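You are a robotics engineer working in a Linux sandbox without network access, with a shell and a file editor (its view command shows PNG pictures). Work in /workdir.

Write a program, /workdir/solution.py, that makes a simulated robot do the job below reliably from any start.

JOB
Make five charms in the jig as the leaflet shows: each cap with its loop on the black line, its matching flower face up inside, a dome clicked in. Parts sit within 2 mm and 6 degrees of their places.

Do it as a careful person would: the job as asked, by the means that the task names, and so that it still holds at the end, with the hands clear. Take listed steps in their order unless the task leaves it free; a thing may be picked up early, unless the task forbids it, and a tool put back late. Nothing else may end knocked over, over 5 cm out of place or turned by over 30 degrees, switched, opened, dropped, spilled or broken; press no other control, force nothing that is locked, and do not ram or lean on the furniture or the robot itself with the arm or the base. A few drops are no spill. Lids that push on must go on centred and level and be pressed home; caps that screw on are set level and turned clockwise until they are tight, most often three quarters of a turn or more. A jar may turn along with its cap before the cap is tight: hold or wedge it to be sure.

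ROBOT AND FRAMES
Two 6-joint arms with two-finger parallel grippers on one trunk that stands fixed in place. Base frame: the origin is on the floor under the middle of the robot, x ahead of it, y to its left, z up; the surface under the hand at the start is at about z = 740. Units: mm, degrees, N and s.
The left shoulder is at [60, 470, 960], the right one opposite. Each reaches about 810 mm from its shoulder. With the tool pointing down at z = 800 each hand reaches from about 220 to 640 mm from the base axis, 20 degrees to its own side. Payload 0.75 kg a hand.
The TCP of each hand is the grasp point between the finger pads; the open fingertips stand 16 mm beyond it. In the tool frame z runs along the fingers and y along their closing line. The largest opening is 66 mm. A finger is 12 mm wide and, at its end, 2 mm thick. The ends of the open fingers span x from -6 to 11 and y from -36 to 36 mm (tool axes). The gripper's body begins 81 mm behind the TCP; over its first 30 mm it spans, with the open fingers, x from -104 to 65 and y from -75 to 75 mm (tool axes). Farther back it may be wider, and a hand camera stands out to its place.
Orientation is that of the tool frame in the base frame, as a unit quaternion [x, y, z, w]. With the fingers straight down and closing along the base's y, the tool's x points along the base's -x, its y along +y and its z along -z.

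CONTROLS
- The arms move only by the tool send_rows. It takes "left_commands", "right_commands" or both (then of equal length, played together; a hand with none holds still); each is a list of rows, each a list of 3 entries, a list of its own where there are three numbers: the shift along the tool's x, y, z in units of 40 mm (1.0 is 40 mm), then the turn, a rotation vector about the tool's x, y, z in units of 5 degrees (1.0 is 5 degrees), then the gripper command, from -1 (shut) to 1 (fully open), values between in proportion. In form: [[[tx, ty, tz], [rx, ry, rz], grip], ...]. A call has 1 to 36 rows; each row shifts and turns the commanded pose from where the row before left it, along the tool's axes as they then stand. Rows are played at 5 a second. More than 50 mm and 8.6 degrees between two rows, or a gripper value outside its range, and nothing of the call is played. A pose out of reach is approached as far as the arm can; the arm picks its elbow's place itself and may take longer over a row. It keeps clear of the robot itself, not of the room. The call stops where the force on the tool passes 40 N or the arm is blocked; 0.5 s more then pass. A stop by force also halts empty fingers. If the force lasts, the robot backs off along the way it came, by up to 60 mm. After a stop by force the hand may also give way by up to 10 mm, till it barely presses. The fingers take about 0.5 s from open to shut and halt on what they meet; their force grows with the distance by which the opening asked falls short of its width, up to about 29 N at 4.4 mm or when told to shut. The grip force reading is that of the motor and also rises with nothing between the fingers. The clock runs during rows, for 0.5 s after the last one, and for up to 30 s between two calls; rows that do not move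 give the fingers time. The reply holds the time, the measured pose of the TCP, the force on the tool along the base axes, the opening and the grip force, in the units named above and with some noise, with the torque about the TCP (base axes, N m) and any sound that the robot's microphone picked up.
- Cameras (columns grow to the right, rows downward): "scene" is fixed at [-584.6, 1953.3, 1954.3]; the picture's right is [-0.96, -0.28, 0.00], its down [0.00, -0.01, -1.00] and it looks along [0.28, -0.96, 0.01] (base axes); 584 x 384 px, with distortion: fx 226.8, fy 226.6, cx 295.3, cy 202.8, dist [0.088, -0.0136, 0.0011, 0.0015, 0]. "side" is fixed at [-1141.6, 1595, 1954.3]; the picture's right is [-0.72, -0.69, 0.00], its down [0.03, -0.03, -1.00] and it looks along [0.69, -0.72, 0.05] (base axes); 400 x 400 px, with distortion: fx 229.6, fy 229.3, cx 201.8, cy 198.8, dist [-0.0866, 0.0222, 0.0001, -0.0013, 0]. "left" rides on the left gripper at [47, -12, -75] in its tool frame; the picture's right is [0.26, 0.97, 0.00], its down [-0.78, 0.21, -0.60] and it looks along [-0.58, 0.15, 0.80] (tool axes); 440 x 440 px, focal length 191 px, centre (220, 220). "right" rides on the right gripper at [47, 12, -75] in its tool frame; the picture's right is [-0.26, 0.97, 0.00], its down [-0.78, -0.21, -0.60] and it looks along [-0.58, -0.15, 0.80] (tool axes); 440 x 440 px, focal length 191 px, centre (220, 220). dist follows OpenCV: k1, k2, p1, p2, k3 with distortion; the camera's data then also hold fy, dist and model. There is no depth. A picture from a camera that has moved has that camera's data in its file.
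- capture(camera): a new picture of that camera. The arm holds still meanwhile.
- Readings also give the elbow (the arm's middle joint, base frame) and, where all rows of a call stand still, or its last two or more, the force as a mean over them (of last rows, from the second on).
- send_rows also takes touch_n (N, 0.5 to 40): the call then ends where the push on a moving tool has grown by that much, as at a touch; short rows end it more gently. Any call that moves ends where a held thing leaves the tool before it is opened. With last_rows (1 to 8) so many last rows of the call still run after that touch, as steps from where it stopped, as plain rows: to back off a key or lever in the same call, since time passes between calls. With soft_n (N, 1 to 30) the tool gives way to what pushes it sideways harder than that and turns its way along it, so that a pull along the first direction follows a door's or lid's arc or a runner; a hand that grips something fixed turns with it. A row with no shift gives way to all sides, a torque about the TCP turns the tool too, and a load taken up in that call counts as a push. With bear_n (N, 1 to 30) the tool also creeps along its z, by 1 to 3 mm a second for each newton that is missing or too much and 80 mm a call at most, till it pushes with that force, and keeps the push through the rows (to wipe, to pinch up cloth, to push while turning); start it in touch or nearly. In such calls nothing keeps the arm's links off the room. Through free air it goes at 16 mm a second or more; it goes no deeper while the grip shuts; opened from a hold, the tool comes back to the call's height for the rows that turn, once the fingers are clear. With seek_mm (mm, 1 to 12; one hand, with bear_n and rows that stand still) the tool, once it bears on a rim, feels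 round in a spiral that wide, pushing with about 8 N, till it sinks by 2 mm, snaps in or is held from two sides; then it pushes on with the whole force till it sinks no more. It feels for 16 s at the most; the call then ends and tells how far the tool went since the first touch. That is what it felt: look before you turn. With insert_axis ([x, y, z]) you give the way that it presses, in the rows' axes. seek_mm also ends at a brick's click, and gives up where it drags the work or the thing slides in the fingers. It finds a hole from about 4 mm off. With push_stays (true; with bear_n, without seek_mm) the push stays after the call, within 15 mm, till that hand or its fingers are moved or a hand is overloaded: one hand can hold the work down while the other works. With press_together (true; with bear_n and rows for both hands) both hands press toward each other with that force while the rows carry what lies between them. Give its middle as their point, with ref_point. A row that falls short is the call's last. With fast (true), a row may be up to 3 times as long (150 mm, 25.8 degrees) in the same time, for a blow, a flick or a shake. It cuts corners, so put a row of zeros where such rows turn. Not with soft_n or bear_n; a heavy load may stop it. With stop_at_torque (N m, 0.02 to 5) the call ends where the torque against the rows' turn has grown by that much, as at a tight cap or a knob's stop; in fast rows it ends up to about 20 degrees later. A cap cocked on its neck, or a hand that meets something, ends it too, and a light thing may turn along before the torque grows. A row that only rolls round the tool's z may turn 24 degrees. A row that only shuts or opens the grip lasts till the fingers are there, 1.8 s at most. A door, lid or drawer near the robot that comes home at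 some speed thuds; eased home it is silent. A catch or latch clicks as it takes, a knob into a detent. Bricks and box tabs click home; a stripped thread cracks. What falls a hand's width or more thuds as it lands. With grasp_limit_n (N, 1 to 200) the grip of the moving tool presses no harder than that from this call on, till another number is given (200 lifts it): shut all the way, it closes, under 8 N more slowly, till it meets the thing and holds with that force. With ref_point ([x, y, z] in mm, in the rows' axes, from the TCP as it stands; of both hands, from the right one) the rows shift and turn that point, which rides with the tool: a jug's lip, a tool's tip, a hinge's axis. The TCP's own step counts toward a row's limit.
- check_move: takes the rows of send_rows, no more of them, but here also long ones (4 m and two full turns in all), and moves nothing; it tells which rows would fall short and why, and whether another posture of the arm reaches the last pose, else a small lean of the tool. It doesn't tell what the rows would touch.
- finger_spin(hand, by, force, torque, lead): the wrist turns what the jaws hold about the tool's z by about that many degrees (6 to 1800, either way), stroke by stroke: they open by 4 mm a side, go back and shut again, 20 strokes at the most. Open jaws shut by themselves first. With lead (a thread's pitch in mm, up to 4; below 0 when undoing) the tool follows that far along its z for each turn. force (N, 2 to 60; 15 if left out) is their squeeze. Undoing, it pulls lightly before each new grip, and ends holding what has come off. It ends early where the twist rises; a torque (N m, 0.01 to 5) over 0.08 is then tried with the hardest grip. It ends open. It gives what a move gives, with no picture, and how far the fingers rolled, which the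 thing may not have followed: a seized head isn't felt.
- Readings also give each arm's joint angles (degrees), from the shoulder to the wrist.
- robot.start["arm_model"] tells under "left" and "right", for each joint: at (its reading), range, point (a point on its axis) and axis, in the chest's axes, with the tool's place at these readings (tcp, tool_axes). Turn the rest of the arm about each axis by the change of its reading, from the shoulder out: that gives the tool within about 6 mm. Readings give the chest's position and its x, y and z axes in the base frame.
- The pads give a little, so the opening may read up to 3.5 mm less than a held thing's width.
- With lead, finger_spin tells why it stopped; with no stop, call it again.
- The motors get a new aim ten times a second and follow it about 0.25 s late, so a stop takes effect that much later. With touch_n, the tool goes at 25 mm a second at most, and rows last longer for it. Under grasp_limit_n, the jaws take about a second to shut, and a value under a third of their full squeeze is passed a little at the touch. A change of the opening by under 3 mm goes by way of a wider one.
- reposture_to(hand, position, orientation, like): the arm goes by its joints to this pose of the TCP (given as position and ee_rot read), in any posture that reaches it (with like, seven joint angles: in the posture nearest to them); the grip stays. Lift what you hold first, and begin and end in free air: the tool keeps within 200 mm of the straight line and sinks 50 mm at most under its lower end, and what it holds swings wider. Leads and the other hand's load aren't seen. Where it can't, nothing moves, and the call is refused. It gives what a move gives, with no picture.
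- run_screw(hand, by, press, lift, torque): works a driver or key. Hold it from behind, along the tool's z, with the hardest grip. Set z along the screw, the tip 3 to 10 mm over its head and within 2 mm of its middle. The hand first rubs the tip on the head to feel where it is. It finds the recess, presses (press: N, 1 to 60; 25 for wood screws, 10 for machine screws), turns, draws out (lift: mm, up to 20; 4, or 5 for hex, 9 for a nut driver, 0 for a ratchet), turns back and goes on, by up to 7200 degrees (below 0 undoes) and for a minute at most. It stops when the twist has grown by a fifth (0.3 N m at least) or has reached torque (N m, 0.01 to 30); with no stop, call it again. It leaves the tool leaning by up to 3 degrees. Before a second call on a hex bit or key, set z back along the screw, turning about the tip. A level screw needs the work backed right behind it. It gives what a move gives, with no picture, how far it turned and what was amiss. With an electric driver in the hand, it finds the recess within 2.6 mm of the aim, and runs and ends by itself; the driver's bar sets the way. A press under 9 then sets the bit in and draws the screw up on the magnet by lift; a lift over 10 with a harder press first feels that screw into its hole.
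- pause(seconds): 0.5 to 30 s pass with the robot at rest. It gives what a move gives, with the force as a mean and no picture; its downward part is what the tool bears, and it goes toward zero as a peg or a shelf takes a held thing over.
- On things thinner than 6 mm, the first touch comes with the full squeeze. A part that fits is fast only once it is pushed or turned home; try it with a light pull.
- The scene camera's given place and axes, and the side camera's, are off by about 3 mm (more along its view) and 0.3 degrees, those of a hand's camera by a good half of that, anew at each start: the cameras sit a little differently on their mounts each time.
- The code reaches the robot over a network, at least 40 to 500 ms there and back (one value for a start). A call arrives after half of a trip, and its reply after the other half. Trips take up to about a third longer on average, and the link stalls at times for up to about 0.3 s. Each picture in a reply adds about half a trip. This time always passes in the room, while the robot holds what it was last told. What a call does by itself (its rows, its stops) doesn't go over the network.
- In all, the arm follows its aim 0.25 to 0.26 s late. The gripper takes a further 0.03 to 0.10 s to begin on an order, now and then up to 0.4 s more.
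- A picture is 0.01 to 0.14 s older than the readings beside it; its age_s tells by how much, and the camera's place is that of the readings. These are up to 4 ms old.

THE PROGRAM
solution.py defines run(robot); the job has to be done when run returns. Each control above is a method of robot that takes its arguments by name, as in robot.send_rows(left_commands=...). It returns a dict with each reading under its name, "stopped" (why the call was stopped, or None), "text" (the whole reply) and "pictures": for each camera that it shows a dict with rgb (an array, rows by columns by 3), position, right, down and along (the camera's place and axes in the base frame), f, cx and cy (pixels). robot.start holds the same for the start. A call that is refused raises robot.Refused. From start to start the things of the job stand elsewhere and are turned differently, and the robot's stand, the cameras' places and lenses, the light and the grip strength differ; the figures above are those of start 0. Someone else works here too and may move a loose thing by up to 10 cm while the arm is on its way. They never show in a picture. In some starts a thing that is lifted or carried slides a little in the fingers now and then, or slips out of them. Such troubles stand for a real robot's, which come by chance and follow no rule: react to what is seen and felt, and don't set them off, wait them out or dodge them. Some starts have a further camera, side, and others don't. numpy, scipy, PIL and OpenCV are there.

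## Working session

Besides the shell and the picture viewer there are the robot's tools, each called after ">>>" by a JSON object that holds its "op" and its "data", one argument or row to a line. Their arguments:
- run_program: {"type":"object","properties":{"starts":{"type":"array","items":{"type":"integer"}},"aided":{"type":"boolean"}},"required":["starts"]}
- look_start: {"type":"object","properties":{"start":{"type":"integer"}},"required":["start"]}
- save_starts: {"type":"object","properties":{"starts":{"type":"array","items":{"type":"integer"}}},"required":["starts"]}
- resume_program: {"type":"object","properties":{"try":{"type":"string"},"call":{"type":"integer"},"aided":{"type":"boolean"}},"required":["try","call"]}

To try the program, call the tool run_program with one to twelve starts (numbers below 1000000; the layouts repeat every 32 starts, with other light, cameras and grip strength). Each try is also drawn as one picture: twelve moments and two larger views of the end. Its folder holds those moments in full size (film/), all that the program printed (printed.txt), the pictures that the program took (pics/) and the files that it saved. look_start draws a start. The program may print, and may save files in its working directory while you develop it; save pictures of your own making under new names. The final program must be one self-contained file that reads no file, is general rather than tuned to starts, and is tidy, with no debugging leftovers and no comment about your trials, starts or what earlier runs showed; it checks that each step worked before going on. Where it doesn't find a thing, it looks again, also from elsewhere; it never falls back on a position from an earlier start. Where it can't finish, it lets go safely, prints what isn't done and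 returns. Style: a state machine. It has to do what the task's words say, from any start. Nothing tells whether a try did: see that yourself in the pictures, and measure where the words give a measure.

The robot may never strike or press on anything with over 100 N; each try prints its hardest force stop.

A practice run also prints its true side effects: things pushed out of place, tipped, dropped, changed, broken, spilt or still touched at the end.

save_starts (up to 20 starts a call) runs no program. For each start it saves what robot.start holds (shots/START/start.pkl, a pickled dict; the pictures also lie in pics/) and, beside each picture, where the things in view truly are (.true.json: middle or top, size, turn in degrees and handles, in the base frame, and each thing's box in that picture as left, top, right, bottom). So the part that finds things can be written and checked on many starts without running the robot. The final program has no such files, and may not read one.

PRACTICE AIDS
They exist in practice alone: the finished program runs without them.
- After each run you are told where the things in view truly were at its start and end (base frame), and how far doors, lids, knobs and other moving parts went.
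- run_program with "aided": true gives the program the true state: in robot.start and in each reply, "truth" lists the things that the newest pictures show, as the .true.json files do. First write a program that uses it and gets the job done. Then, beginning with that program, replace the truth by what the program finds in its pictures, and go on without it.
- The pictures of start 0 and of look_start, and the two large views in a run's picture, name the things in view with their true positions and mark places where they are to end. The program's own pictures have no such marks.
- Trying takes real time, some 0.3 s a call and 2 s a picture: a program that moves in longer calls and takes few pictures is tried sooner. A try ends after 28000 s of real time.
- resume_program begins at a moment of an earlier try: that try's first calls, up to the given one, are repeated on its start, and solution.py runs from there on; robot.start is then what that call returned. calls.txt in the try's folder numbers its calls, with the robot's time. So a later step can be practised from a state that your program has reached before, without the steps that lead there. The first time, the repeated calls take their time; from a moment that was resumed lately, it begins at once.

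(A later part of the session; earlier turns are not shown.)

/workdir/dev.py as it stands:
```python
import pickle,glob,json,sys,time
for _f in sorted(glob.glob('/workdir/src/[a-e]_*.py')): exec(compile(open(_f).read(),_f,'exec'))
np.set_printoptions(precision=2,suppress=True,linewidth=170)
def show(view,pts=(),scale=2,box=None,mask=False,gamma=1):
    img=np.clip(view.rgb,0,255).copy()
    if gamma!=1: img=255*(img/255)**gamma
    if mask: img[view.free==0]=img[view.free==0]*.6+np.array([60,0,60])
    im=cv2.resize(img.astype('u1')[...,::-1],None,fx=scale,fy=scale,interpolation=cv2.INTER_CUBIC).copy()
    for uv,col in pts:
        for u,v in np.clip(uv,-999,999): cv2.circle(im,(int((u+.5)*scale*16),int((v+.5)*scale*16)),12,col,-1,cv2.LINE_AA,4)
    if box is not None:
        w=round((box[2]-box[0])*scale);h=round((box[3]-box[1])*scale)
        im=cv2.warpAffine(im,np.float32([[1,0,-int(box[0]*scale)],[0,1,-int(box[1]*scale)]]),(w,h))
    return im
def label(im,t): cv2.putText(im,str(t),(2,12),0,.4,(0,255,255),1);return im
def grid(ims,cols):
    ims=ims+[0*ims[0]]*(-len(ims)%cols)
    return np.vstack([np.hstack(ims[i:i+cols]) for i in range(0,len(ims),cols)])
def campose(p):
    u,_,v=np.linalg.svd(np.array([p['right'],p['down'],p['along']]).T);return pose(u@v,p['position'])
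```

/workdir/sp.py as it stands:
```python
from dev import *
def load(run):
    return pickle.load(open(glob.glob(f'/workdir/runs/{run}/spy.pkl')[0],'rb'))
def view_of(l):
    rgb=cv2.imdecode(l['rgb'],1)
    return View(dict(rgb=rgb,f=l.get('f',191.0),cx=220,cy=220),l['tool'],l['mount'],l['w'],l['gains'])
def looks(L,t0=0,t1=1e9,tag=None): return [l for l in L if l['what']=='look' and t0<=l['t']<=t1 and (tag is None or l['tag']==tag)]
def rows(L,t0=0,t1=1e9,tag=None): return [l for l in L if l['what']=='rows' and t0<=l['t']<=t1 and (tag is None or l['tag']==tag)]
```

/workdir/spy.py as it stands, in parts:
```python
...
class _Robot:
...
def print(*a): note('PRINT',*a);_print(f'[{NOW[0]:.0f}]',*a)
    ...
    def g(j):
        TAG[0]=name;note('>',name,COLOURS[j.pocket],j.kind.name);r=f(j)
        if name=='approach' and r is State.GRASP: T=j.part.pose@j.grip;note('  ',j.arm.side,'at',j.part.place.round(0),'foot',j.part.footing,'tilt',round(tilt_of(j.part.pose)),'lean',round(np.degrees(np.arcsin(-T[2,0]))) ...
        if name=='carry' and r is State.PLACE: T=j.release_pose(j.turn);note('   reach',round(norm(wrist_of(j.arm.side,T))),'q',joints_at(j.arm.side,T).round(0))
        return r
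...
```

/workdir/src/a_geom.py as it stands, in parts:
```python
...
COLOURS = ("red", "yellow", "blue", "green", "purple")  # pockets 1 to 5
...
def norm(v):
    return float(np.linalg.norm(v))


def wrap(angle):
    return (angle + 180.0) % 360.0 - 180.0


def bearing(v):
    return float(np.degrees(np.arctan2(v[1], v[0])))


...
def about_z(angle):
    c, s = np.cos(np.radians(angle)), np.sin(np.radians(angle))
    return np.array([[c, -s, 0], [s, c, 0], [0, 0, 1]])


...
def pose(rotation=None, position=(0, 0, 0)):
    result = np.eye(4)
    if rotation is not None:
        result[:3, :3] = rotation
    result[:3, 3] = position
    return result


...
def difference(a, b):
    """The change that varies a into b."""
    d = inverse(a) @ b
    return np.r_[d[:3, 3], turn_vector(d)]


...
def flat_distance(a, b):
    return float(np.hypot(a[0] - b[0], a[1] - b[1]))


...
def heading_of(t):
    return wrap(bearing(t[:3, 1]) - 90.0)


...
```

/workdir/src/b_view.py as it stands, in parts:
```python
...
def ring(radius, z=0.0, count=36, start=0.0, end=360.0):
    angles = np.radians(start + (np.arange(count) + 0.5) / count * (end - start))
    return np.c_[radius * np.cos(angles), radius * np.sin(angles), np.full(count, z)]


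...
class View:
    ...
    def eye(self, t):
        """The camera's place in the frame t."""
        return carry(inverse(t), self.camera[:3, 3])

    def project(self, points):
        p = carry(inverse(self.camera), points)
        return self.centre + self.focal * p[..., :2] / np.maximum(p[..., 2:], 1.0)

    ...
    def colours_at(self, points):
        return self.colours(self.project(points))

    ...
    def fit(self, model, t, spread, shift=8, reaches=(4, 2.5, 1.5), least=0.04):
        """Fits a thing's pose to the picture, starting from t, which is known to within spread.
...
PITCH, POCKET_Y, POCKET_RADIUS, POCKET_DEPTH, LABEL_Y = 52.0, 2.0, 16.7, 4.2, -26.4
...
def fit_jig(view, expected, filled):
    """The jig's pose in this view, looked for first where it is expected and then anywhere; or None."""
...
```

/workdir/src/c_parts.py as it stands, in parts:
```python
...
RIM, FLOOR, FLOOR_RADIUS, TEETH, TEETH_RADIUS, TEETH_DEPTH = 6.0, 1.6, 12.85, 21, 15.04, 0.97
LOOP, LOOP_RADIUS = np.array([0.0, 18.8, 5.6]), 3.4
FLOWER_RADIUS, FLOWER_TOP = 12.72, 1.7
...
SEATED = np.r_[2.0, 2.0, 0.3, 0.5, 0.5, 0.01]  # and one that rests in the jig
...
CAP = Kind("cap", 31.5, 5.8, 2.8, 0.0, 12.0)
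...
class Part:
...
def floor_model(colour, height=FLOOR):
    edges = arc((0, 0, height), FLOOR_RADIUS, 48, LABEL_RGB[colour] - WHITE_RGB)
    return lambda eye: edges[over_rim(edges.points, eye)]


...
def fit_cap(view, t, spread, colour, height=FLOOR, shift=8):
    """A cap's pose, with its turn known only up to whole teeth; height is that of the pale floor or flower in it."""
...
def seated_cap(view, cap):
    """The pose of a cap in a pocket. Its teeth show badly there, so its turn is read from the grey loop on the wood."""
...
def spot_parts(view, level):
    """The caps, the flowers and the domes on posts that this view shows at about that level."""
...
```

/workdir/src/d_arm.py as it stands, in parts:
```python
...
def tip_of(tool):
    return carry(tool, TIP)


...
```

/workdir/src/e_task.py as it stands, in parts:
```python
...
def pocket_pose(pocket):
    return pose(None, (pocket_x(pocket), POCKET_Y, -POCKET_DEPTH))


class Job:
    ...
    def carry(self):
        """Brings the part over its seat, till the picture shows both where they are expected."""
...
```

```bash
cd /workdir && cat > t_y.py <<'EOF'
from sp import *
import sys
pre=sys.argv[1]
for d in sorted(glob.glob(f'runs/{pre}_start*'),key=lambda s:int(s.split('start')[1])):
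    L=pickle.load(open(d+'/spy.pkl','rb'))
    print('==',d)
    jy=None;state={}
    for l in L:
        if l['what']!='look' or not l['truth']: continue
        T={n:(np.array(c),y,t) for n,c,y,t in l['truth'] if 'dome' not in n}
        if 'charm jig' in T: jc,jy,_=T['charm jig']
        if jy is None: continue
        for c in COLOURS:
            k=c+' charm cap'
            if k in T and T[k][0][2]>761.5 and T[k][0][2]<778 and flat_distance(T[k][0],jc)<115 and l['tag']=='inspect' and COLOURS[l['pocket']]==c:
                f=T.get(c+' flower disc')
                fin=f is not None and flat_distance(f[0],T[k][0])<8
                state.setdefault(c,[]).append(f"{l['kind'][0]}@{l['t']:.0f}:{wrap(T[k][1]-jy):+.0f}"+(f"/t{T[k][2]}" if T[k][2] else '')+(f"[f{f[0][2]-T[k][0][2]:+.0f} t{f[2]}]" if fin else ''))
    for c in state: print('  ',c,' '.join(state[c]))
EOF
python3 t_y.py 019
```

```text
== runs/019_start0
   red c@132:+1/t3 f@174:+1/t3[f+0 t3] d@253:+1/t3[f+0 t3] d@264:+1/t3[f+0 t3] d@1807:+1/t3[f+0 t3]
   yellow c@299:+0/t3 f@432:+0/t3[f+2 t7]
   blue c@338:-1/t3 f@1070:-1/t3[f+2 t8]
   green c@366:+0/t3 f@1642:+0/t3[f+0 t3] d@1727:-3/t3[f+0 t3] d@1745:-3/t3[f+0 t3] d@1810:-3/t3[f+0 t3]
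   purple c@401:+1/t3 f@1689:+1/t3[f-1 t3] d@1784:+1/t3[f-1 t3] d@1803:+1/t3[f-1 t3] d@2240:+1/t3[f-1 t3]
== runs/019_start3
   red c@179:+0/t4 f@213:+0/t4[f+0 t4] d@242:+0/t4[f+0 t4] d@253:+0/t4[f+0 t4] d@1203:+0/t4[f+0 t4]
   yellow c@338:+0/t4 f@581:+0/t4[f+0 t4] d@733:-1/t4[f+0 t4] d@745:-1/t4[f+0 t4] d@1206:-1/t4[f+0 t4]
   blue c@411:+0/t4 f@615:+0/t4[f-1 t4] d@774:+2/t4[f-1 t4] d@785:+3/t4[f-1 t4] d@1209:+3/t4[f-1 t4]
   green c@503:+0/t4 f@654:+0/t4[f+2 t8] d@824:-3/t4[f-1 t4] d@834:-3/t4[f-1 t4] d@1212:-3/t4[f-1 t4]
   purple c@543:+0/t4 f@687:+0/t4[f+0 t4] d@877:-5/t4[f+0 t4] d@895:-6/t4[f+0 t4]
== runs/019_start5
   red c@114:+2/t3 f@147:+2/t3[f-1 t3] d@178:+1/t3[f-1 t3] d@189:+1/t3[f-1 t3] d@1152:+1/t3[f-1 t3]
   yellow c@224:+0/t3 f@906:+0/t3[f-1 t3] d@1064:+0/t3[f-1 t3] d@1074:+0/t3[f-1 t3] d@1154:+0/t3[f-1 t3]
   blue c@292:-2/t3 f@936:-2/t3[f+1 t10] d@1101:-4/t3[f-1 t3] d@1110:-4/t3[f-1 t3] d@1157:-4/t3[f-1 t3]
   green c@383:+1/t3 f@1014:+1/t3[f-1 t3] d@1140:+0/t3[f-1 t3] d@1148:+0/t3[f-1 t3] d@1159:+0/t3[f-1 t3]
   purple c@458:+0/t3
== runs/019_start7
   red c@115:+16/t3 c@145:-1/t3 f@175:-1/t3[f+2 t9] d@260:-1/t3[f+0 t3] d@270:-1/t3[f+0 t3] d@1597:-3/t3[f+0 t3]
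   yellow c@298:-1/t3 f@498:-2/t3[f-1 t3] d@1085:-1/t3[f+0 t3] d@1103:-1/t3[f+0 t3] d@1600:-1/t3[f+0 t3]
   blue c@328:+0/t3 c@356:+0/t3 c@383:-1/t3 f@535:-1/t3[f+2 t11]
   green c@440:-1/t3 f@938:-1/t3[f-1 t3] d@1143:-1/t3[f-1 t3] d@1159:-1/t3[f-1 t3] d@1603:-1/t3[f-1 t3]
   purple c@470:+0/t3 f@987:+0/t3[f-1 t3] c@1024:+0/t3[f-1 t3] c@1051:+1/t3[f-1 t3] d@1195:+1/t3[f-1 t3] d@1205:+2/t3[f-1 t3]
== runs/019_start8
   red c@118:+0/t4 f@168:+0/t4[f-1 t4] d@206:+2/t4[f-1 t4] d@218:+2/t4[f-1 t4] d@1939:+2/t4[f-1 t4]
   yellow c@257:+0/t4 f@410:+0/t4[f+0 t4] d@549:-7/t4[f+0 t4] d@561:-7/t4[f+0 t4]
   blue c@301:+0/t4 f@448:+0/t4[f-1 t4] d@1109:+0/t4[f-1 t4] d@1120:+0/t4[f-1 t4] d@1942:+0/t4[f-1 t4]
   green c@338:+2/t4 f@478:+2/t4[f+0 t4] d@1163:+8/t4[f+0 t4] d@1188:+8/t4[f+0 t4]
   purple c@369:+0/t4 f@513:+0/t4[f-1 t4] d@1363:-6/t4[f-1 t4] d@1373:-6/t4[f-1 t4]
== runs/019_start11
   red c@127:+0 f@162:+0[f-1 t0] d@203:+0[f-1 t0] d@224:+0[f-1 t0] d@851:+0[f-1 t0]
   yellow c@268:+1 f@554:+1[f-1 t0] d@693:+1[f-1 t0] d@704:+1[f-1 t0] d@854:+1[f-1 t0]
   blue c@374:+0 f@593:+0[f-1 t0] d@733:+1[f-1 t0] d@753:+1[f-1 t0] d@862:+1[f-1 t0]
   green c@442:+0 f@619:+0[f-1 t0] d@789:-1[f-1 t0] d@799:-1[f-1 t0] d@936:-1[f-1 t0]
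   purple c@516:+0 f@654:+0[f-1 t0] d@832:+0[f-1 t0] d@844:+0[f-1 t0] d@938:+0[f-1 t0]
== runs/019_start12
   red c@169:+0/t3 f@204:+0/t3[f-1 t3] d@231:-2/t3[f-1 t3] d@245:-2/t3[f-1 t3] d@1931:-2/t3[f-1 t3]
   yellow c@319:-1/t3 f@466:-1/t3[f+0 t3] d@1865:-1/t3[f+0 t3] d@1876:+0/t3[f+0 t3] d@1933:+0/t3[f+0 t3]
   blue c@360:+0/t3 f@502:+0/t3[f+2 t8] d@1917:+0/t3[f+0 t3] d@1928:+0/t3[f+0 t3] d@1936:+0/t3[f+0 t3]
   green c@393:+1/t3
   purple c@435:+0/t3
== runs/019_start15
   red c@177:+0/t2 f@224:+0/t2[f-1 t2] d@255:+1/t2[f-1 t2] d@267:+1/t2[f+0 t2] d@2158:+1/t2[f+0 t2]
   yellow c@346:+0/t2
   blue c@424:+0/t2 f@1327:+0/t2[f-1 t2] d@2098:-1/t2[f-1 t2] d@2110:-1/t2[f-1 t2] d@2162:-1/t2[f-1 t2]
   green c@520:-1/t2 f@1373:-1/t2[f+0 t2] d@2142:+1/t2[f+0 t2] d@2154:+1/t2[f+0 t2] d@2164:+1/t2[f+0 t2]
   purple c@603:+0/t2
== runs/019_start18
   red c@149:+0/t5 f@193:+0/t5[f-1 t5] d@228:-1/t5[f-1 t5] d@237:-1/t5[f+0 t5] d@2025:-1/t5[f+0 t5]
   yellow c@306:+1/t5 f@581:+1/t5[f+0 t5] d@1970:+1/t5[f+0 t5] d@1980:+1/t5[f+0 t5] d@2028:+1/t5[f+0 t5]
   blue c@395:+0/t5 f@638:+0/t5[f-1 t5] d@2008:+0/t5[f+0 t5] d@2022:+0/t5[f-1 t5] d@2031:+0/t5[f-1 t5]
   green c@474:+1/t5
   purple c@546:+0/t5
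== runs/019_start21
   red c@106:+1/t3 f@135:+1/t3[f-1 t3] d@166:+1/t3[f-1 t3] d@182:+1/t3[f-1 t3] d@637:+1/t3[f-1 t3]
   yellow c@211:-4/t3
   blue c@336:+0/t3 f@447:+0/t3[f+0 t3] d@543:-1/t3[f+0 t3] d@553:-1/t3[f+0 t3] d@640:-1/t3[f+0 t3]
   green c@368:-1/t3 f@472:-1/t3[f+0 t3] d@579:-1/t3[f+0 t3] d@590:-1/t3[f+0 t3] d@647:-1/t3[f+0 t3]
   purple c@420:+0/t3 f@511:+0/t3[f-1 t3] d@621:+0/t3[f-1 t3] d@630:+0/t3[f-1 t3] d@740:+0/t3[f-1 t3]
== runs/019_start24
   red c@160:-1/t3 f@186:-1/t3[f+0 t3] d@219:-4/t3[f+0 t3] d@227:-3/t3[f+0 t3] d@1295:-3/t3[f+0 t3]
   yellow c@296:+0/t3 f@766:+0/t3[f-1 t3] d@912:-3/t3[f-1 t3] d@919:-3/t3[f-1 t3]
   blue c@336:+0/t3 f@802:+0/t3[f+0 t3] d@1202:+0/t3[f+0 t3] d@1210:+0/t3[f+0 t3] d@1298:+0/t3[f+0 t3]
   green c@403:+0/t3 f@839:+0/t3[f-1 t3] d@1235:-1/t3[f-1 t3] d@1244:-1/t3[f-1 t3] d@1300:-1/t3[f-1 t3]
   purple c@435:+0/t3 f@883:+0/t3[f+0 t3] d@1280:+3/t3[f+0 t3] d@1291:+3/t3[f+0 t3] d@1303:+3/t3[f+0 t3]
== runs/019_start29
   red c@110:+1 f@150:+1[f-1 t0] d@244:+2[f-1 t0] d@252:+3[f-1 t0] d@900:+3[f-1 t0]
   yellow c@278:+0 f@567:+0[f-1 t0] d@748:+1[f-1 t0] d@774:+1[f-1 t0] d@902:+1[f-1 t0]
   blue c@304:+0 f@599:+0[f-1 t0] d@812:-2[f-1 t0] d@821:+0[f-1 t0] d@904:+0[f-1 t0]
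   green c@422:+0 f@628:+0[f-1 t0] d@844:-2[f-1 t0] d@852:-1[f-1 t0] d@912:-1[f-1 t0]
   purple c@528:-1 f@708:-1[f-1 t0] d@885:-1[f-1 t0] d@893:-1[f-1 t0] d@914:-1[f-1 t0]
```

```bash
cd /workdir && cat > t_z.py <<'EOF'
from sp import *
import sys
L=load(sys.argv[1]);t0,t1=float(sys.argv[2]),float(sys.argv[3]);col=sys.argv[4]
for l in L:
    if not t0<=l['t']<=t1: continue
    if l['what']=='note': print('      #',l['text']);continue
    T=l['truth'] or []
    cap=[x for x in T if x[0]==col+' charm cap']
    s=''
    if cap:
        c=np.array(cap[0][1]);s=f"cap {c} {cap[0][2]} t{cap[0][3]}"
        for x in T:
            if ('dome' in x[0] or 'disc' in x[0]) and flat_distance(x[1],c)<12: s+=f" | {x[0].split()[1][:4]} {np.array(x[1])-c} {x[2]} t{x[3]}"
    if l['what']=='rows': print(f"{l['t']:.1f} {l['tag'][:5]} tip {tip_of(l['tool']).round(1)} hd {heading_of(l['tool']):.1f} w {l['w']} f {l['f'].round(0)} {s} {[x for x in l['text'].splitlines() if 'heard' in x]}")
    else: print(f"{l['t']:.1f} LOOK {s}")
EOF
python3 t_z.py 019_start8 535 562 yellow; python3 t_z.py 019_start8 1148 1164 green;  python3 t_z.py 019_start8 1345 1364 purple
```

```text
537.4 carry tip [357.8 -38.6 787.7] hd 21.4 w 24.6 f [-3. -3. -1.] cap [359. -39. 766.] 41.0 t4 | flow [ 3. -3.  0.] 141.0 t4 | dome [ 0. -2. 26.] 92.0 t4 []
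537.4 LOOK cap [359. -39. 766.] 41.0 t4 | flow [ 3. -3.  0.] 141.0 t4 | dome [ 0. -2. 26.] 92.0 t4
      #    held [-0.93 -0.01  0.23  0.    0.    0.  ] 24.6
      #    reach 522 q [56. 46. 72. -4. 60. 37.]
      # > place yellow dome
539.8 place tip [360.3 -37.5 773.7] hd 21.1 w 24.6 f [ 1.  1. -1.] cap [359. -39. 766.] 41.0 t4 | flow [ 3. -3.  0.] 141.0 t4 | dome [ 3. -1. 12.] 91.0 t4 []
      #    settle True 0 [-0.47  0.74 -0.26] [-0.47  0.74 -0.26]
541.6 place tip [360.1 -38.3 769.7] hd 21.1 w 24.6 f [-3. -2. -1.] cap [360. -38. 767.] 35.0 t3 | flow [ 2. -3. -1.] 137.0 t3 | dome [ 1. -3.  7.] 91.0 t4 []
543.0 place tip [360.5 -37.7 769.7] hd 21.1 w 24.6 f [ 1.  3. -0.] cap [360. -38. 767.] 35.0 t3 | flow [ 2. -2.  0.] 137.0 t3 | dome [ 2. -2.  7.] 91.0 t4 []
544.4 place tip [361.1 -38.  769.7] hd 21.2 w 24.6 f [ 1.  3. -0.] cap [360. -38. 767.] 37.0 t3 | flow [ 2. -3.  0.] 140.0 t3 | dome [ 2. -3.  7.] 91.0 t4 []
      #    settle True 2 [-0.72 -0.05 -0.25] [ 0.25  0.23 -0.24]
545.6 place tip [361.2 -37.5 770. ] hd 21.2 w 33.6 f [ 2.  1. -1.] cap [359. -39. 766.] 34.0 t4 | flow [ 1. -3.  0.] 138.0 t4 | dome [ 1. -3.  6.] 91.0 t4 []
547.6 place tip [360.7 -37.6 792.3] hd 21.4 w 33.6 f [-1. -2. -1.] cap [359. -39. 766.] 34.0 t4 | flow [ 1. -3.  0.] 138.0 t4 | dome [ 1. -3.  6.] 91.0 t4 []
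548.8 place tip [361.1 -37.  792.4] hd 21.4 w 65.7 f [ 2.  2. -2.] cap [359. -39. 766.] 34.0 t4 | flow [ 1. -3.  0.] 138.0 t4 | dome [ 1. -3.  6.] 91.0 t4 []
      # > inspect yellow dome
548.8 LOOK cap [359. -39. 766.] 34.0 t4 | flow [ 1. -3.  0.] 138.0 t4 | dome [ 1. -3.  6.] 91.0 t4
      #    seated [-0.78  0.89 -0.06  0.06  0.06 -8.16]
      # > choose yellow dome
      # > press yellow dome
551.0 press tip [360.6 -37.5 792.6] hd 21.4 w 7.4 f [ 0. -0. -2.] cap [359. -39. 766.] 34.0 t4 | flow [ 1. -3.  0.] 138.0 t4 | dome [ 1. -3.  6.] 91.0 t4 []
553.1 press tip [358.9 -38.6 777.8] hd 21.1 w 7.4 f [ 1.  2. -1.] cap [359. -39. 766.] 34.0 t4 | flow [ 1. -3.  0.] 138.0 t4 | dome [ 1. -3.  6.] 91.0 t4 []
554.5 press tip [357.7 -40.4 776.4] hd 21.1 w 7.4 f [-3. -4. -2.] cap [359. -39. 766.] 34.0 t4 | flow [ 1. -3.  0.] 138.0 t4 | dome [ 1. -3.  6.] 91.0 t4 []
556.0 press tip [358.2 -39.  776.8] hd 21.1 w 7.4 f [ 0. -1. -1.] cap [359. -39. 766.] 34.0 t4 | flow [ 1. -3.  0.] 138.0 t4 | dome [ 1. -3.  6.] 91.0 t4 []
      #    settle True 2 [1.33 0.8  1.05] [0.62 0.41 0.14]
557.1 press tip [358.1 -39.4 774.5] hd 21.1 w 7.4 f [1. 3. 3.] cap [359. -39. 766.] 34.0 t4 | flow [ 1. -3.  0.] 138.0 t4 | dome [ 1. -3.  5.] 91.0 t4 ['heard: snap']
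559.1 press tip [358.4 -37.9 795.8] hd 21.3 w 7.4 f [ 4.  6. -2.] cap [359. -40. 766.] 34.0 t4 | flow [ 1. -2.  0.] 138.0 t4 | dome [ 2. -2.  5.] 91.0 t4 []
560.6 press tip [357.8 -38.6 796. ] hd 21.3 w 65.9 f [-2. -2. -1.] cap [359. -40. 766.] 34.0 t4 | flow [ 1. -2.  0.] 138.0 t4 | dome [ 2. -2.  5.] 91.0 t4 []
      # > inspect yellow dome
560.6 LOOK cap [359. -40. 766.] 34.0 t4 | flow [ 1. -2.  0.] 138.0 t4 | dome [ 2. -2.  5.] 91.0 t4
      #    seated [-0.96  0.5  -0.03  0.04  0.05 -8.41]
      # PRINT yellow cap: its loop is -8 degrees off the line
      # > approach yellow cap
1151.6 carry tip [432.2  28.4 789.2] hd 51.8 w 24.5 f [-6. -8. -0.]  []
1151.6 LOOK cap [437.  28. 771.] 43.0 t4 | flow [ 2. -3.  0.] -18.0 t4 | dome [-3. -3. 21.] 102.0 t5
      #    held [ 0.22  0.07 -0.33  0.    0.    0.  ] 24.5
      #    reach 556 q [54. 53. 58. -5. 49.  5.]
      # > place green dome
1154.0 place tip [433.6  28.8 779.1] hd 51.6 w 24.5 f [-4. -6. -0.] cap [437.  28. 771.] 43.0 t4 | flow [ 2. -3.  0.] -18.0 t4 | dome [-1. -3. 11.] 102.0 t5 []
1155.6 place tip [437.   29.9 782.7] hd 51.8 w 24.5 f [-1. -2. -0.] cap [437.  28. 771.] 43.0 t4 | flow [ 2. -3.  0.] -18.0 t4 | dome [ 2. -2. 15.] 102.0 t6 []
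      #    settle True 1 [-2.45 -0.68 -1.89] [0.99 0.46 1.63]
1157.4 place tip [434.9  30.1 775.6] hd 51.4 w 24.5 f [ 0. -0. -1.] cap [438.  29. 771.] 49.0 t4 | flow [ 3. -3.  0.] -10.0 t4 | dome [-1. -2.  8.] 102.0 t5 []
1158.8 place tip [436.4  29.5 775.9] hd 51.6 w 24.5 f [ 3.  4. -1.] cap [437.  28. 771.] 50.0 t5 | flow [ 2. -3.  0.] -8.0 t5 | dome [ 1. -2.  8.] 102.0 t5 []
      #    settle True 1 [-1.07  0.63 -1.46] [ 0.46  0.02 -1.17]
1160.0 place tip [434.6  31.1 775.9] hd 51.7 w 33.5 f [ 3.  4. -0.] cap [437.  28. 771.] 49.0 t4 | flow [ 3. -1.  0.] -12.0 t4 | dome [ 3. -2.  6.] 100.0 t4 []
1162.0 place tip [432.4  29.4 792.7] hd 51.7 w 33.5 f [ 0.  1. -2.] cap [437.  28. 771.] 49.0 t4 | flow [ 3. -1.  0.] -12.0 t4 | dome [ 3. -2.  6.] 100.0 t4 []
1163.2 place tip [432.5  29.5 793. ] hd 51.6 w 65.9 f [-2. -2. -2.] cap [437.  28. 771.] 49.0 t4 | flow [ 3. -1.  0.] -12.0 t4 | dome [ 3. -2.  6.] 100.0 t4 []
      # > inspect green dome
1163.2 LOOK cap [437.  28. 771.] 49.0 t4 | flow [ 3. -1.  0.] -12.0 t4 | dome [ 3. -2.  6.] 100.0 t4
      #    seated [ 0.56  0.08  0.01  0.05 -0.02 10.02]
      # > choose green dome
      # > press green dome
1345.2 carry tip [474.3  63.1 788.9] hd -68.5 w 24.5 f [-2.  3. -2.]  []
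1345.2 LOOK cap [477.  63. 774.] 41.0 t4 | flow [ 2. -3. -1.] -29.0 t4 | dome [-1.  0. 18.] 142.0 t3
      #    held [ 0.17 -0.04 -0.11  0.    0.    0.  ] 24.5
      #    reach 536 q [ 44.  48.  67.   4.  51. -27.]
      # > place purple dome
1347.6 place tip [476.3  60.9 780.4] hd -68.4 w 24.5 f [-0. -0. -1.] cap [477.  63. 774.] 41.0 t4 | flow [ 2. -3. -1.] -29.0 t4 | dome [ 1. -2. 10.] 142.0 t4 []
1349.1 place tip [474.4  61.2 780.4] hd -68.3 w 24.5 f [-1.  0. -1.] cap [477.  63. 774.] 41.0 t4 | flow [ 2. -3. -1.] -29.0 t4 | dome [ 0. -1. 10.] 142.0 t3 []
1350.5 place tip [475.5  60.3 781.6] hd -68.3 w 24.5 f [-2.  3. -0.] cap [477.  63. 774.] 41.0 t4 | flow [ 2. -3. -1.] -29.0 t4 | dome [ 1. -2. 11.] 142.0 t4 []
      #    settle True 2 [ 0.86  0.76 -2.44] [ 0.07  0.15 -1.28]
1352.2 place tip [475.9  60.7 779.2] hd -68.6 w 24.5 f [-2.  2. -2.] cap [477.  63. 774.] 41.0 t4 | flow [ 2. -3. -1.] -29.0 t4 | dome [ 1. -2.  9.] 142.0 t4 []
1353.6 place tip [476.   60.6 779.4] hd -68.6 w 24.5 f [-0.  1. -1.] cap [477.  63. 774.] 41.0 t4 | flow [ 2. -3. -1.] -29.0 t4 | dome [ 1. -2.  9.] 142.0 t4 []
1355.1 place tip [476.1  60.5 779.6] hd -68.6 w 24.5 f [-5.  5. -0.] cap [477.  63. 774.] 41.0 t4 | flow [ 2. -3. -1.] -29.0 t4 | dome [ 1. -2.  9.] 142.0 t4 []
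1356.5 place tip [474.6  58.8 780.6] hd -68.5 w 24.5 f [-7.  6.  0.] cap [477.  63. 774.] 41.0 t4 | flow [ 2. -3. -1.] -29.0 t4 | dome [ 0. -4. 10.] 142.0 t4 []
1357.9 place tip [475.3  59.6 778.9] hd -68.6 w 24.5 f [-2.  2.  0.] cap [477.  63. 774.] 39.0 t4 | flow [ 2. -3. -1.] -29.0 t4 | dome [ 1. -3.  8.] 142.0 t4 []
      #    settle True 4 [0.45 0.55 0.32] [-0.15 -0.57  0.09]
1359.2 place tip [475.9  59.7 779.1] hd -68.7 w 33.5 f [-2.  2. -2.] cap [477.  63. 774.] 35.0 t4 | flow [ 3. -2. -1.] -33.0 t4 | dome [ 2. -3.  6.] 142.0 t4 []
1361.2 place tip [476.8  59.5 800.9] hd -68.6 w 33.5 f [ 0. -0. -1.] cap [477.  63. 774.] 35.0 t4 | flow [ 3. -2. -1.] -33.0 t4 | dome [ 2. -3.  6.] 142.0 t4 []
1362.8 place tip [476.2  59.7 801. ] hd -68.6 w 65.9 f [-0.  1. -2.] cap [477.  63. 774.] 35.0 t4 | flow [ 3. -2. -1.] -33.0 t4 | dome [ 2. -3.  6.] 142.0 t4 []
      # > inspect purple dome
1362.8 LOOK cap [477.  63. 774.] 35.0 t4 | flow [ 3. -2. -1.] -33.0 t4 | dome [ 2. -3.  6.] 142.0 t4
      #    seated [ 0.71  0.05 -0.12  0.17 -0.04 -4.12]
      # > choose purple dome
      # > press purple dome
```

```bash
cd /workdir && cat > t_w.py <<'EOF'
# collects inspect pictures with truth
from sp import *
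out=[]
for d in sorted(glob.glob('runs/019_start*')+glob.glob('runs/015_start*')+glob.glob('runs/02*_start*')):
    if not glob.glob(d+'/spy.pkl'): continue
    L=pickle.load(open(d+'/spy.pkl','rb'));jy=None
    for i,l in enumerate(L):
        if l['what']!='look' or not l['truth']: continue
        T={n:(np.array(c),y,t) for n,c,y,t in l['truth'] if 'dome' not in n}
        if 'charm jig' in T: jc,jy,_=T['charm jig']
        if l['tag']!='inspect' or jy is None: continue
        c=COLOURS[l['pocket']];k=c+' charm cap'
        if k not in T or not(761.5<T[k][0][2]<778 and flat_distance(T[k][0],jc)<115): continue
        f=T.get(c+' flower disc');fin=f is not None and flat_distance(f[0],T[k][0])<8
        dome=[x for x in l['truth'] if 'dome' in x[0] and flat_distance(x[1],T[k][0])<8]
        v=view_of(l);fit=fit_jig(v,l['jig'],set(l['filled']))
        if fit is None: continue
        out.append(dict(run=d[5:],t=l['t'],l=l,jig=fit.pose,pocket=l['pocket'],yaw=wrap(T[k][1]-jy),flower=bool(fin),askew=bool(fin and (f[2] or 0)-(T[k][2] or 0)>2),dome=bool(dome),captilt=T[k][2]))
pickle.dump(out,open('seat.pkl','wb'));print(len(out))
EOF
python3 t_w.py; cat > t_w2.py <<'EOF'
from sp import *
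D=pickle.load(open('seat.pkl','rb'))
def topdown(v,t,z=5.6,half=27,res=0.25):
    k=np.arange(-half,half,res);P=np.stack(np.broadcast_arrays(k,-k[:,None],z),-1)
    return np.clip(v.colours_at(carry(t,P)),0,255).astype('u1')[...,::-1].copy()
if __name__=='__main__':
  E=[]
  for d in D:
    v=view_of(d['l']);place=d['jig']@pocket_pose(d['pocket'])
    r=seated_cap(v,Part(CAP,d['pocket'],place,1.0,POCKET_DEPTH,FLOOR+FLOWER_TOP*d['flower']))
    d['err']=None if r is None else difference(place,r)[5]-d['yaw'];d['off']=None if r is None else difference(place,r)[:2]
    E.append(99 if r is None else d['err'])
  E=np.array(E)
  for name,m in (('cap',[not d['flower'] for d in D]),('flower',[d['flower'] and not d['dome'] and not d['askew'] for d in D]),('askew',[d['askew'] for d in D]),('dome',[d['dome'] for d in D])):
    e=E[np.array(m)];print(name,len(e),'none',(e==99).sum(),'rms',np.sqrt((e[e<99]**2).mean()).round(2),'>3:',(np.abs(e[e<99])>3).sum(),'max',np.abs(e[e<99]).max().round(1))
  worst=np.argsort(-np.abs(E))[:20];ims=[]
  for i in worst:
    d=D[i];v=view_of(d['l']);ims.append(label(topdown(v,d['jig']@pocket_pose(d['pocket'])),f"{d['run'][9:]} {d['t']:.0f} y{d['yaw']:.0f} e{E[i]:.1f} {'askew'*d['askew']}{'D'*d['dome']}"))
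  cv2.imwrite('v/a.png',grid(ims,5))
EOF
python3 t_w2.py
```

```text
Traceback (most recent call last):
  File "/workdir/t_w.py", line 8, in <module>
    if l['what']!='look' or not l['truth']: continue
                                ~^^^^^^^^^
KeyError: 'truth'
Traceback (most recent call last):
  File "/workdir/t_w2.py", line 2, in <module>
    D=pickle.load(open('seat.pkl','rb'))
                  ~~~~^^^^^^^^^^^^^^^^^
FileNotFoundError: [Errno 2] No such file or directory: 'seat.pkl'
```

View /workdir/v/a.png

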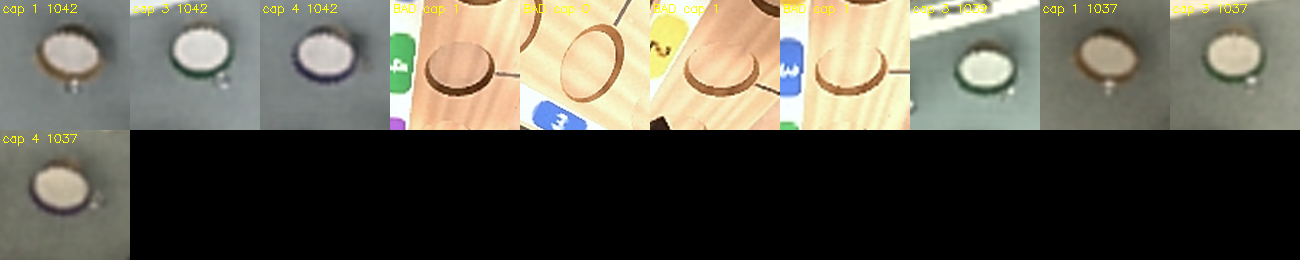

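```bash
cd /workdir && sed -i "s/or not l\['truth'\]: continue/or not l.get('truth'): continue/" t_w.py && python3 t_w.py && python3 t_w2.py
```

```text
258
cap 63 none 0 rms 1.32 >3: 4 max 4.2
flower 47 none 0 rms 1.64 >3: 3 max 5.8
askew 7 none 0 rms 4.13 >3: 5 max 6.1
dome 141 none 0 rms 1.5 >3: 4 max 5.9
```

View /workdir/v/a.png

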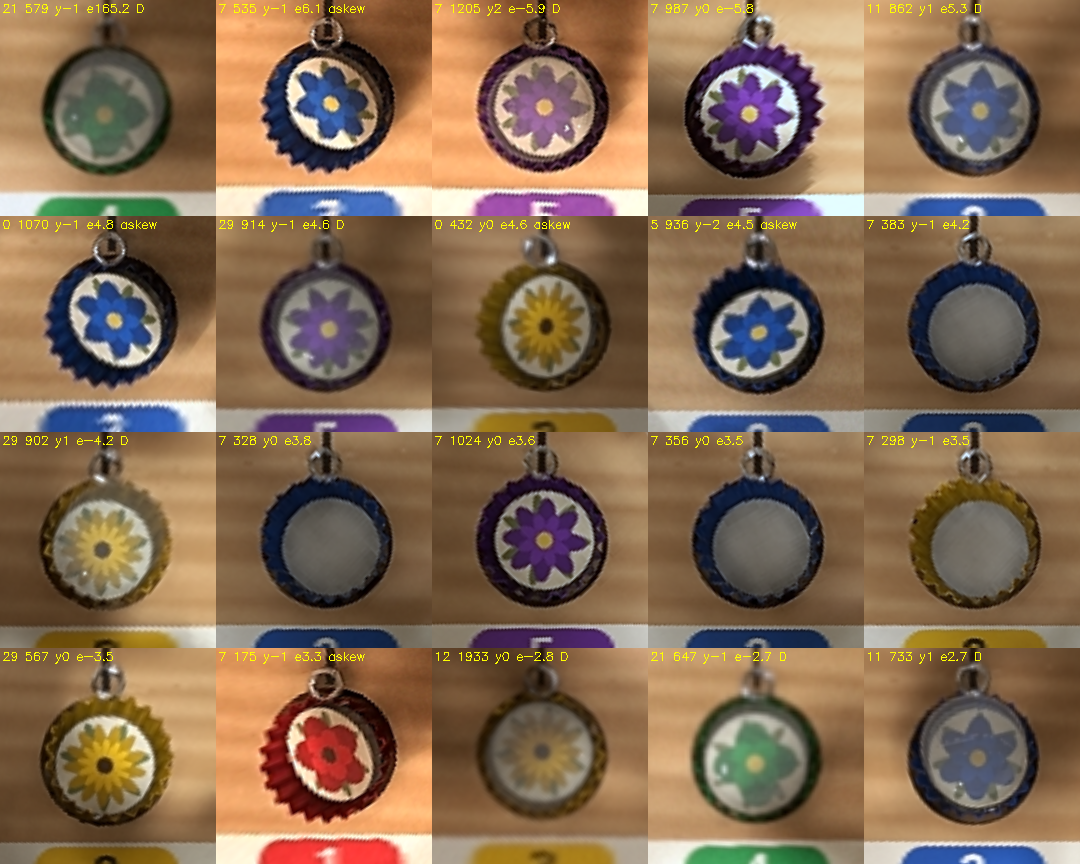

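```bash
cd /workdir && cat > t_w3.py <<'EOF'
from sp import *
from t_w2 import D,topdown
def stats(E,title):
    E=np.array(E,float);print(title)
    for name,m in (('cap',[not d['flower'] for d in D]),('flower',[d['flower'] and not d['dome'] and not d['askew'] for d in D]),('askew',[d['askew'] for d in D]),('dome',[d['dome'] for d in D])):
        e=E[np.array(m)];g=e[np.isfinite(e)];print('  ',name,len(e),'none',len(e)-len(g),'mean',g.mean().round(2),'rms',np.sqrt((g**2).mean()).round(2),'>2:',(np.abs(g)>2).sum(),'>3:',(np.abs(g)>3).sum(),'max',np.abs(g).max().round(1))
VS=[view_of(d['l']) for d in D]
def tw(a): return (a+180/21)%(360/21)-180/21
if __name__=='__main__':
  E=[];S=[]
  for d,v in zip(D,VS):
    place=d['jig']@pocket_pose(d['pocket'])
    f=fit_cap(v,place,SEATED,d['pocket'],FLOOR+FLOWER_TOP*d['flower'],4)
    E.append(tw(difference(place,f.pose)[5]-d['yaw']));S.append(f.support)
  stats(E,'fit_cap');print(np.percentile(S,[0,5,25,50]))
  for c in range(5): e=np.array([x for x,d in zip(E,D) if d['pocket']==c]);print(c,np.sqrt((e**2).mean()).round(2),e.mean().round(2))
EOF
python3 t_w3.py
```

```text
fit_cap
   cap 63 none 0 mean 0.66 rms 4.5 >2: 33 >3: 28 max 8.4
   flower 47 none 0 mean 0.41 rms 1.9 >2: 4 >3: 2 max 7.9
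   askew 7 none 0 mean 0.26 rms 4.8 >2: 4 >3: 4 max 8.6
   dome 141 none 0 mean 0.7 rms 3.62 >2: 64 >3: 50 max 8.6
[0.48 0.55 0.62 0.71]
0 3.39 0.44
1 4.99 1.6
2 2.43 -0.41
3 3.43 0.8
4 3.9 0.96
```

```bash
cd /workdir && cat > t_w4.py <<'EOF'
from t_w3 import *
import random
random.seed(1);ims=[]
idx=[i for i,d in enumerate(D) if not d['flower']][::6][:10]+[i for i,d in enumerate(D) if d['dome']][::14][:10]
for i in idx:
    d,v=D[i],VS[i];place=d['jig']@pocket_pose(d['pocket'])
    f=v.fit(floor_model(d['pocket'],FLOOR+FLOWER_TOP*d['flower']),place,SEATED,4,(3,2,1.5))
    t=f.pose@pose(about_z(d['yaw']))
    im=topdown(v,t,6.0,26,0.18)
    for k in range(21):
        a=2*np.pi*k/21;cv2.circle(im,(int((26+16.9*np.cos(a))/0.18),int((26-16.9*np.sin(a))/0.18)),1,(0,255,0),-1)
    for p in LOOP+ring(5,0,12): cv2.circle(im,(int((26+p[0])/0.18),int((26-p[1])/0.18)),1,(0,255,0),-1)
    e=v.eye(t)
    ims.append(label(im,f"{d['run'][9:]} {d['t']:.0f} b{bearing(e):.0f} el{np.degrees(np.arctan2(e[2],np.hypot(*e[:2]))):.0f} d{norm(e):.0f}"))
cv2.imwrite('v/a.png',grid(ims,5))
EOF
python3 t_w4.py
```

```text
(no output)
```

View /workdir/v/a.png

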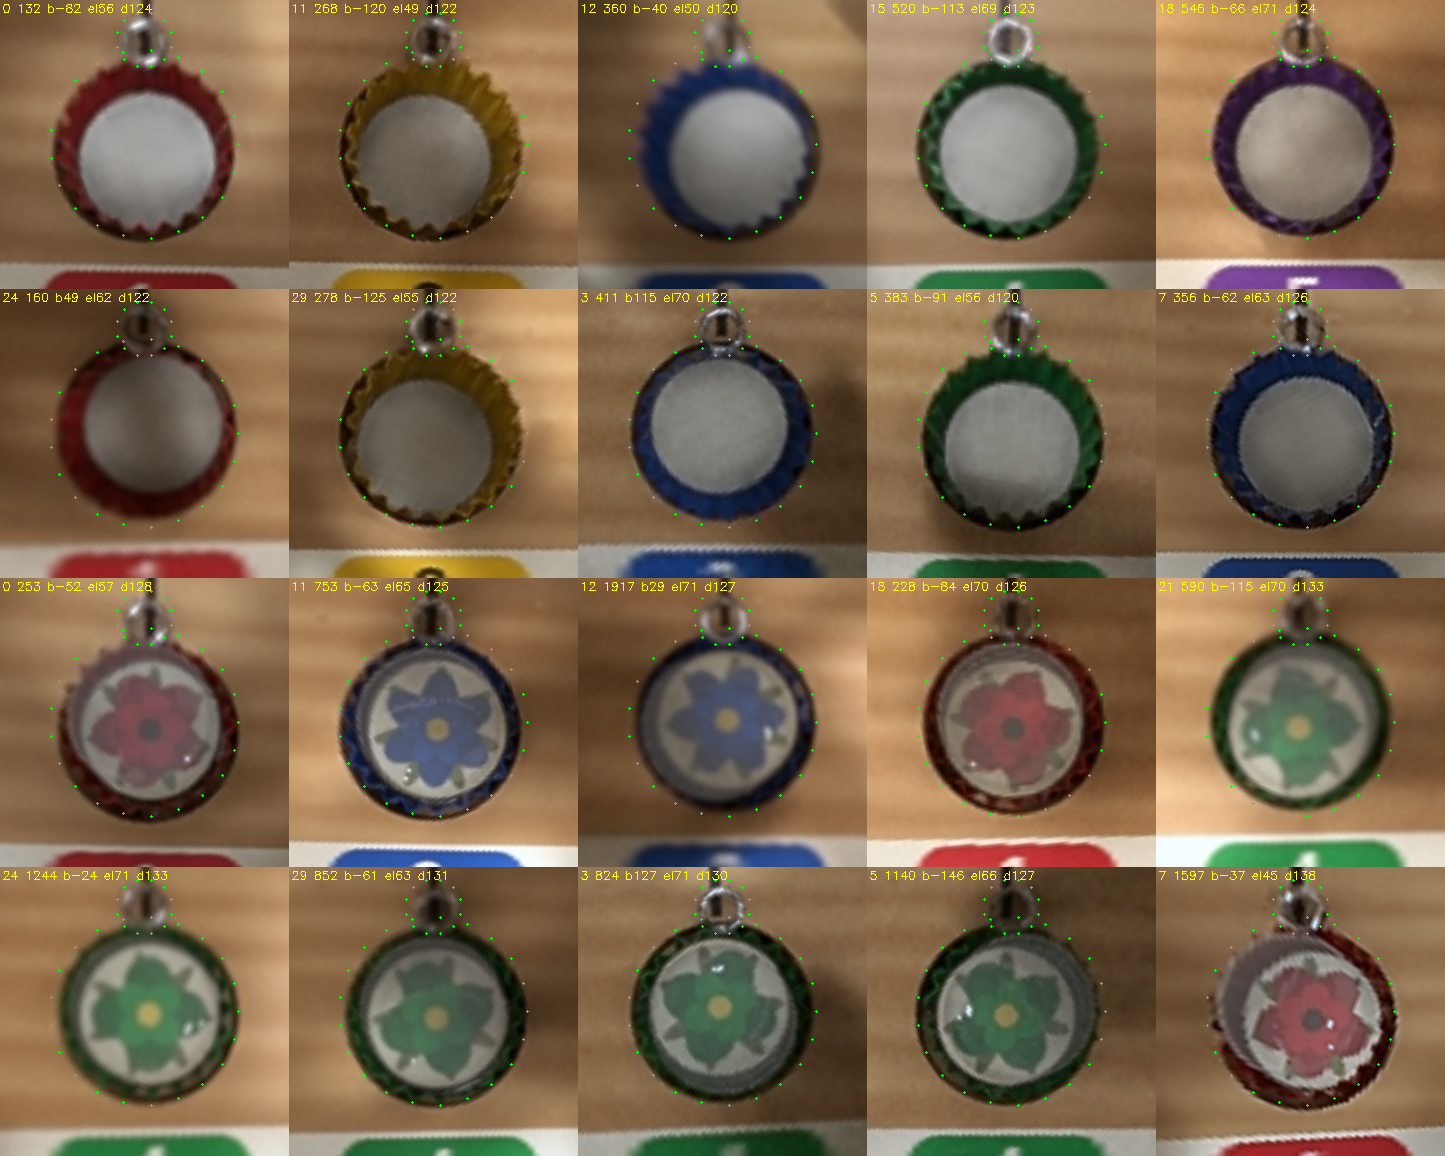

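```bash
cd /workdir && cat > t_rel.py <<'EOF'
from sp import *
import sys
pre=sys.argv[1]
R={'dome':[],'flower':[],'cap':[]}
for d in sorted(glob.glob(f'runs/{pre}_start*'),key=lambda s:int(s.split('start')[1])):
    L=pickle.load(open(d+'/spy.pkl','rb'))
    for i,l in enumerate(L):
        if l['what']=='note' and l['text'].startswith('> place'):
            _,_,col,kind=l['text'].split()
            seq=[]
            for m in L[i+1:]:
                if m['tag']!='place': break
                if m['what']=='rows' and m['truth']: seq.append(m)
            def get(m,name): return [x for x in m['truth'] if x[0]==name]
            if kind=='cap': continue
            hs=[];ys=[];lat=[]
            for m in seq:
                c=get(m,col+' charm cap')
                if not c: continue
                p=[x for x in m['truth'] if (x[0]=='glass dome' if kind=='dome' else x[0]==col+' flower disc') and flat_distance(x[1],c[0][1])<12]
                ys.append(c[0][2])
                if p and m['w']<27: hs.append(p[0][1][2]-c[0][1][2])
                if p: last=(p[0][1][2]-c[0][1][2],(p[0][3] or 0)-(c[0][3] or 0))
            if hs: R[kind].append((min(hs),hs[-1],wrap(ys[-1]-ys[0]),*last,d[5:],l['t']))
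for k in ('dome','flower'):
    print(k)
    for h in sorted(set(r[0] for r in R[k])): print('  min height',h,' turns',[int(r[2]) for r in R[k] if r[0]==h],' end tilt',[int(r[4]) for r in R[k] if r[0]==h],'end h',[int(r[3]) for r in R[k] if r[0]==h])
EOF
python3 t_rel.py 019
```

```text
dome
  min height 6.0  turns [0, 2, -5, 0, -3, -1, 0]  end tilt [0, 0, 0, 0, 0, 0, 0] end h [6, 6, 6, 6, 6, 6, 6]
  min height 7.0  turns [-3, 0, -3, 0, -7, 0, -1, -2, -1, 1, -2]  end tilt [0, 0, 0, 0, 0, 0, 0, 0, 0, 0, 0] end h [6, 6, 6, 6, 6, 6, 6, 6, 6, 6, 6]
  min height 8.0  turns [0, 0, 6, -6, 0, 0, 0, 0]  end tilt [0, 0, 0, 0, 0, 0, 0, 0] end h [5, 6, 6, 6, 6, 6, 6, 6]
  min height 9.0  turns [0, -1, -2, 0, 2, 1, 0, 0, -1, -1, -2]  end tilt [0, 0, 0, 0, 0, 0, 0, 0, 0, 0, 0] end h [6, 5, 6, 6, 6, 6, 6, 6, 6, 5, 6]
  min height 10.0  turns [1, 0, 0, -3, 0, 3]  end tilt [0, 0, 0, 0, 0, 0] end h [5, 6, 6, 6, 6, 6]
  min height 11.0  turns [-1, -1, 0, 0, 2, 0]  end tilt [0, 0, 0, 0, 0, 0] end h [6, 6, 6, 6, 6, 6]
flower
  min height 5.0  turns [0, 0]  end tilt [0, 0] end h [0, -1]
  min height 6.0  turns [0, -1, 0]  end tilt [0, 0, 0] end h [-1, -1, 0]
  min height 7.0  turns [0, 0, 0, 0, 0, 0, 0, 0, 0, 0]  end tilt [0, 0, 0, 0, 0, 0, 0, 0, 0, 0] end h [0, -1, -1, -1, -1, 0, -1, -1, -1, -1]
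  min height 8.0  turns [0, 0, 0, 0, 0, 0, 0, 0, 0, 0, 0, 0, 0, 0, 0, 0, 0]  end tilt [0, 0, 7, 8, 0, 0, 0, 0, 0, 0, 0, 0, 0, 0, 0, 0, 0] end h [0, 0, 1, 2, -1, 0, -1, -1, -1, -1, 0, -1, -1, 0, -1, 0, -1]
  min height 9.0  turns [0, 0, 0, 0, 0, 0, 0, 0, 0, 0, 0, 0]  end tilt [0, 0, 0, 6, 0, 0, 0, 0, 5, 0, 0, 0] end h [-1, -1, -1, 2, 0, -1, -1, -1, 2, -1, 0, -1]
  min height 10.0  turns [0, 0, 0, 0, 0, 0]  end tilt [0, 4, 5, 0, 0, 0] end h [0, 2, 2, -1, 0, 0]
  min height 11.0  turns [0]  end tilt [0] end h [-1]
  min height 12.0  turns [0]  end tilt [4] end h [2]
```

```bash
cd /workdir && cat > t_f.py <<'EOF'
from sp import *
import sys
L=load(sys.argv[1]);ims=[]
for l in looks(L,float(sys.argv[2]),float(sys.argv[3]))[:int(sys.argv[4]) if len(sys.argv)>4 else 8]:
    v=view_of(l);ps=spot_parts(v,757)
    pts=[(v.project(np.array([x[1]])),(0,0,255)) for x in l['truth'] or [] if 'jig' not in x[0]]+[(v.project(carry(p.pose,ring(18,0,24))),(0,255,0)) for p in ps]
    ims.append(label(show(v,pts,1,mask=True),f"{l['t']:.0f} {l['side']} {l['tag']} tip{tip_of(l['tool']).round(0)} lean {np.degrees(np.arcsin(-l['tool'][2,0])):.0f}"))
cv2.imwrite('v/a.png',grid(ims,4))
EOF
python3 t_f.py 019_start12 505 580 12
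```

```text
(no output)
```

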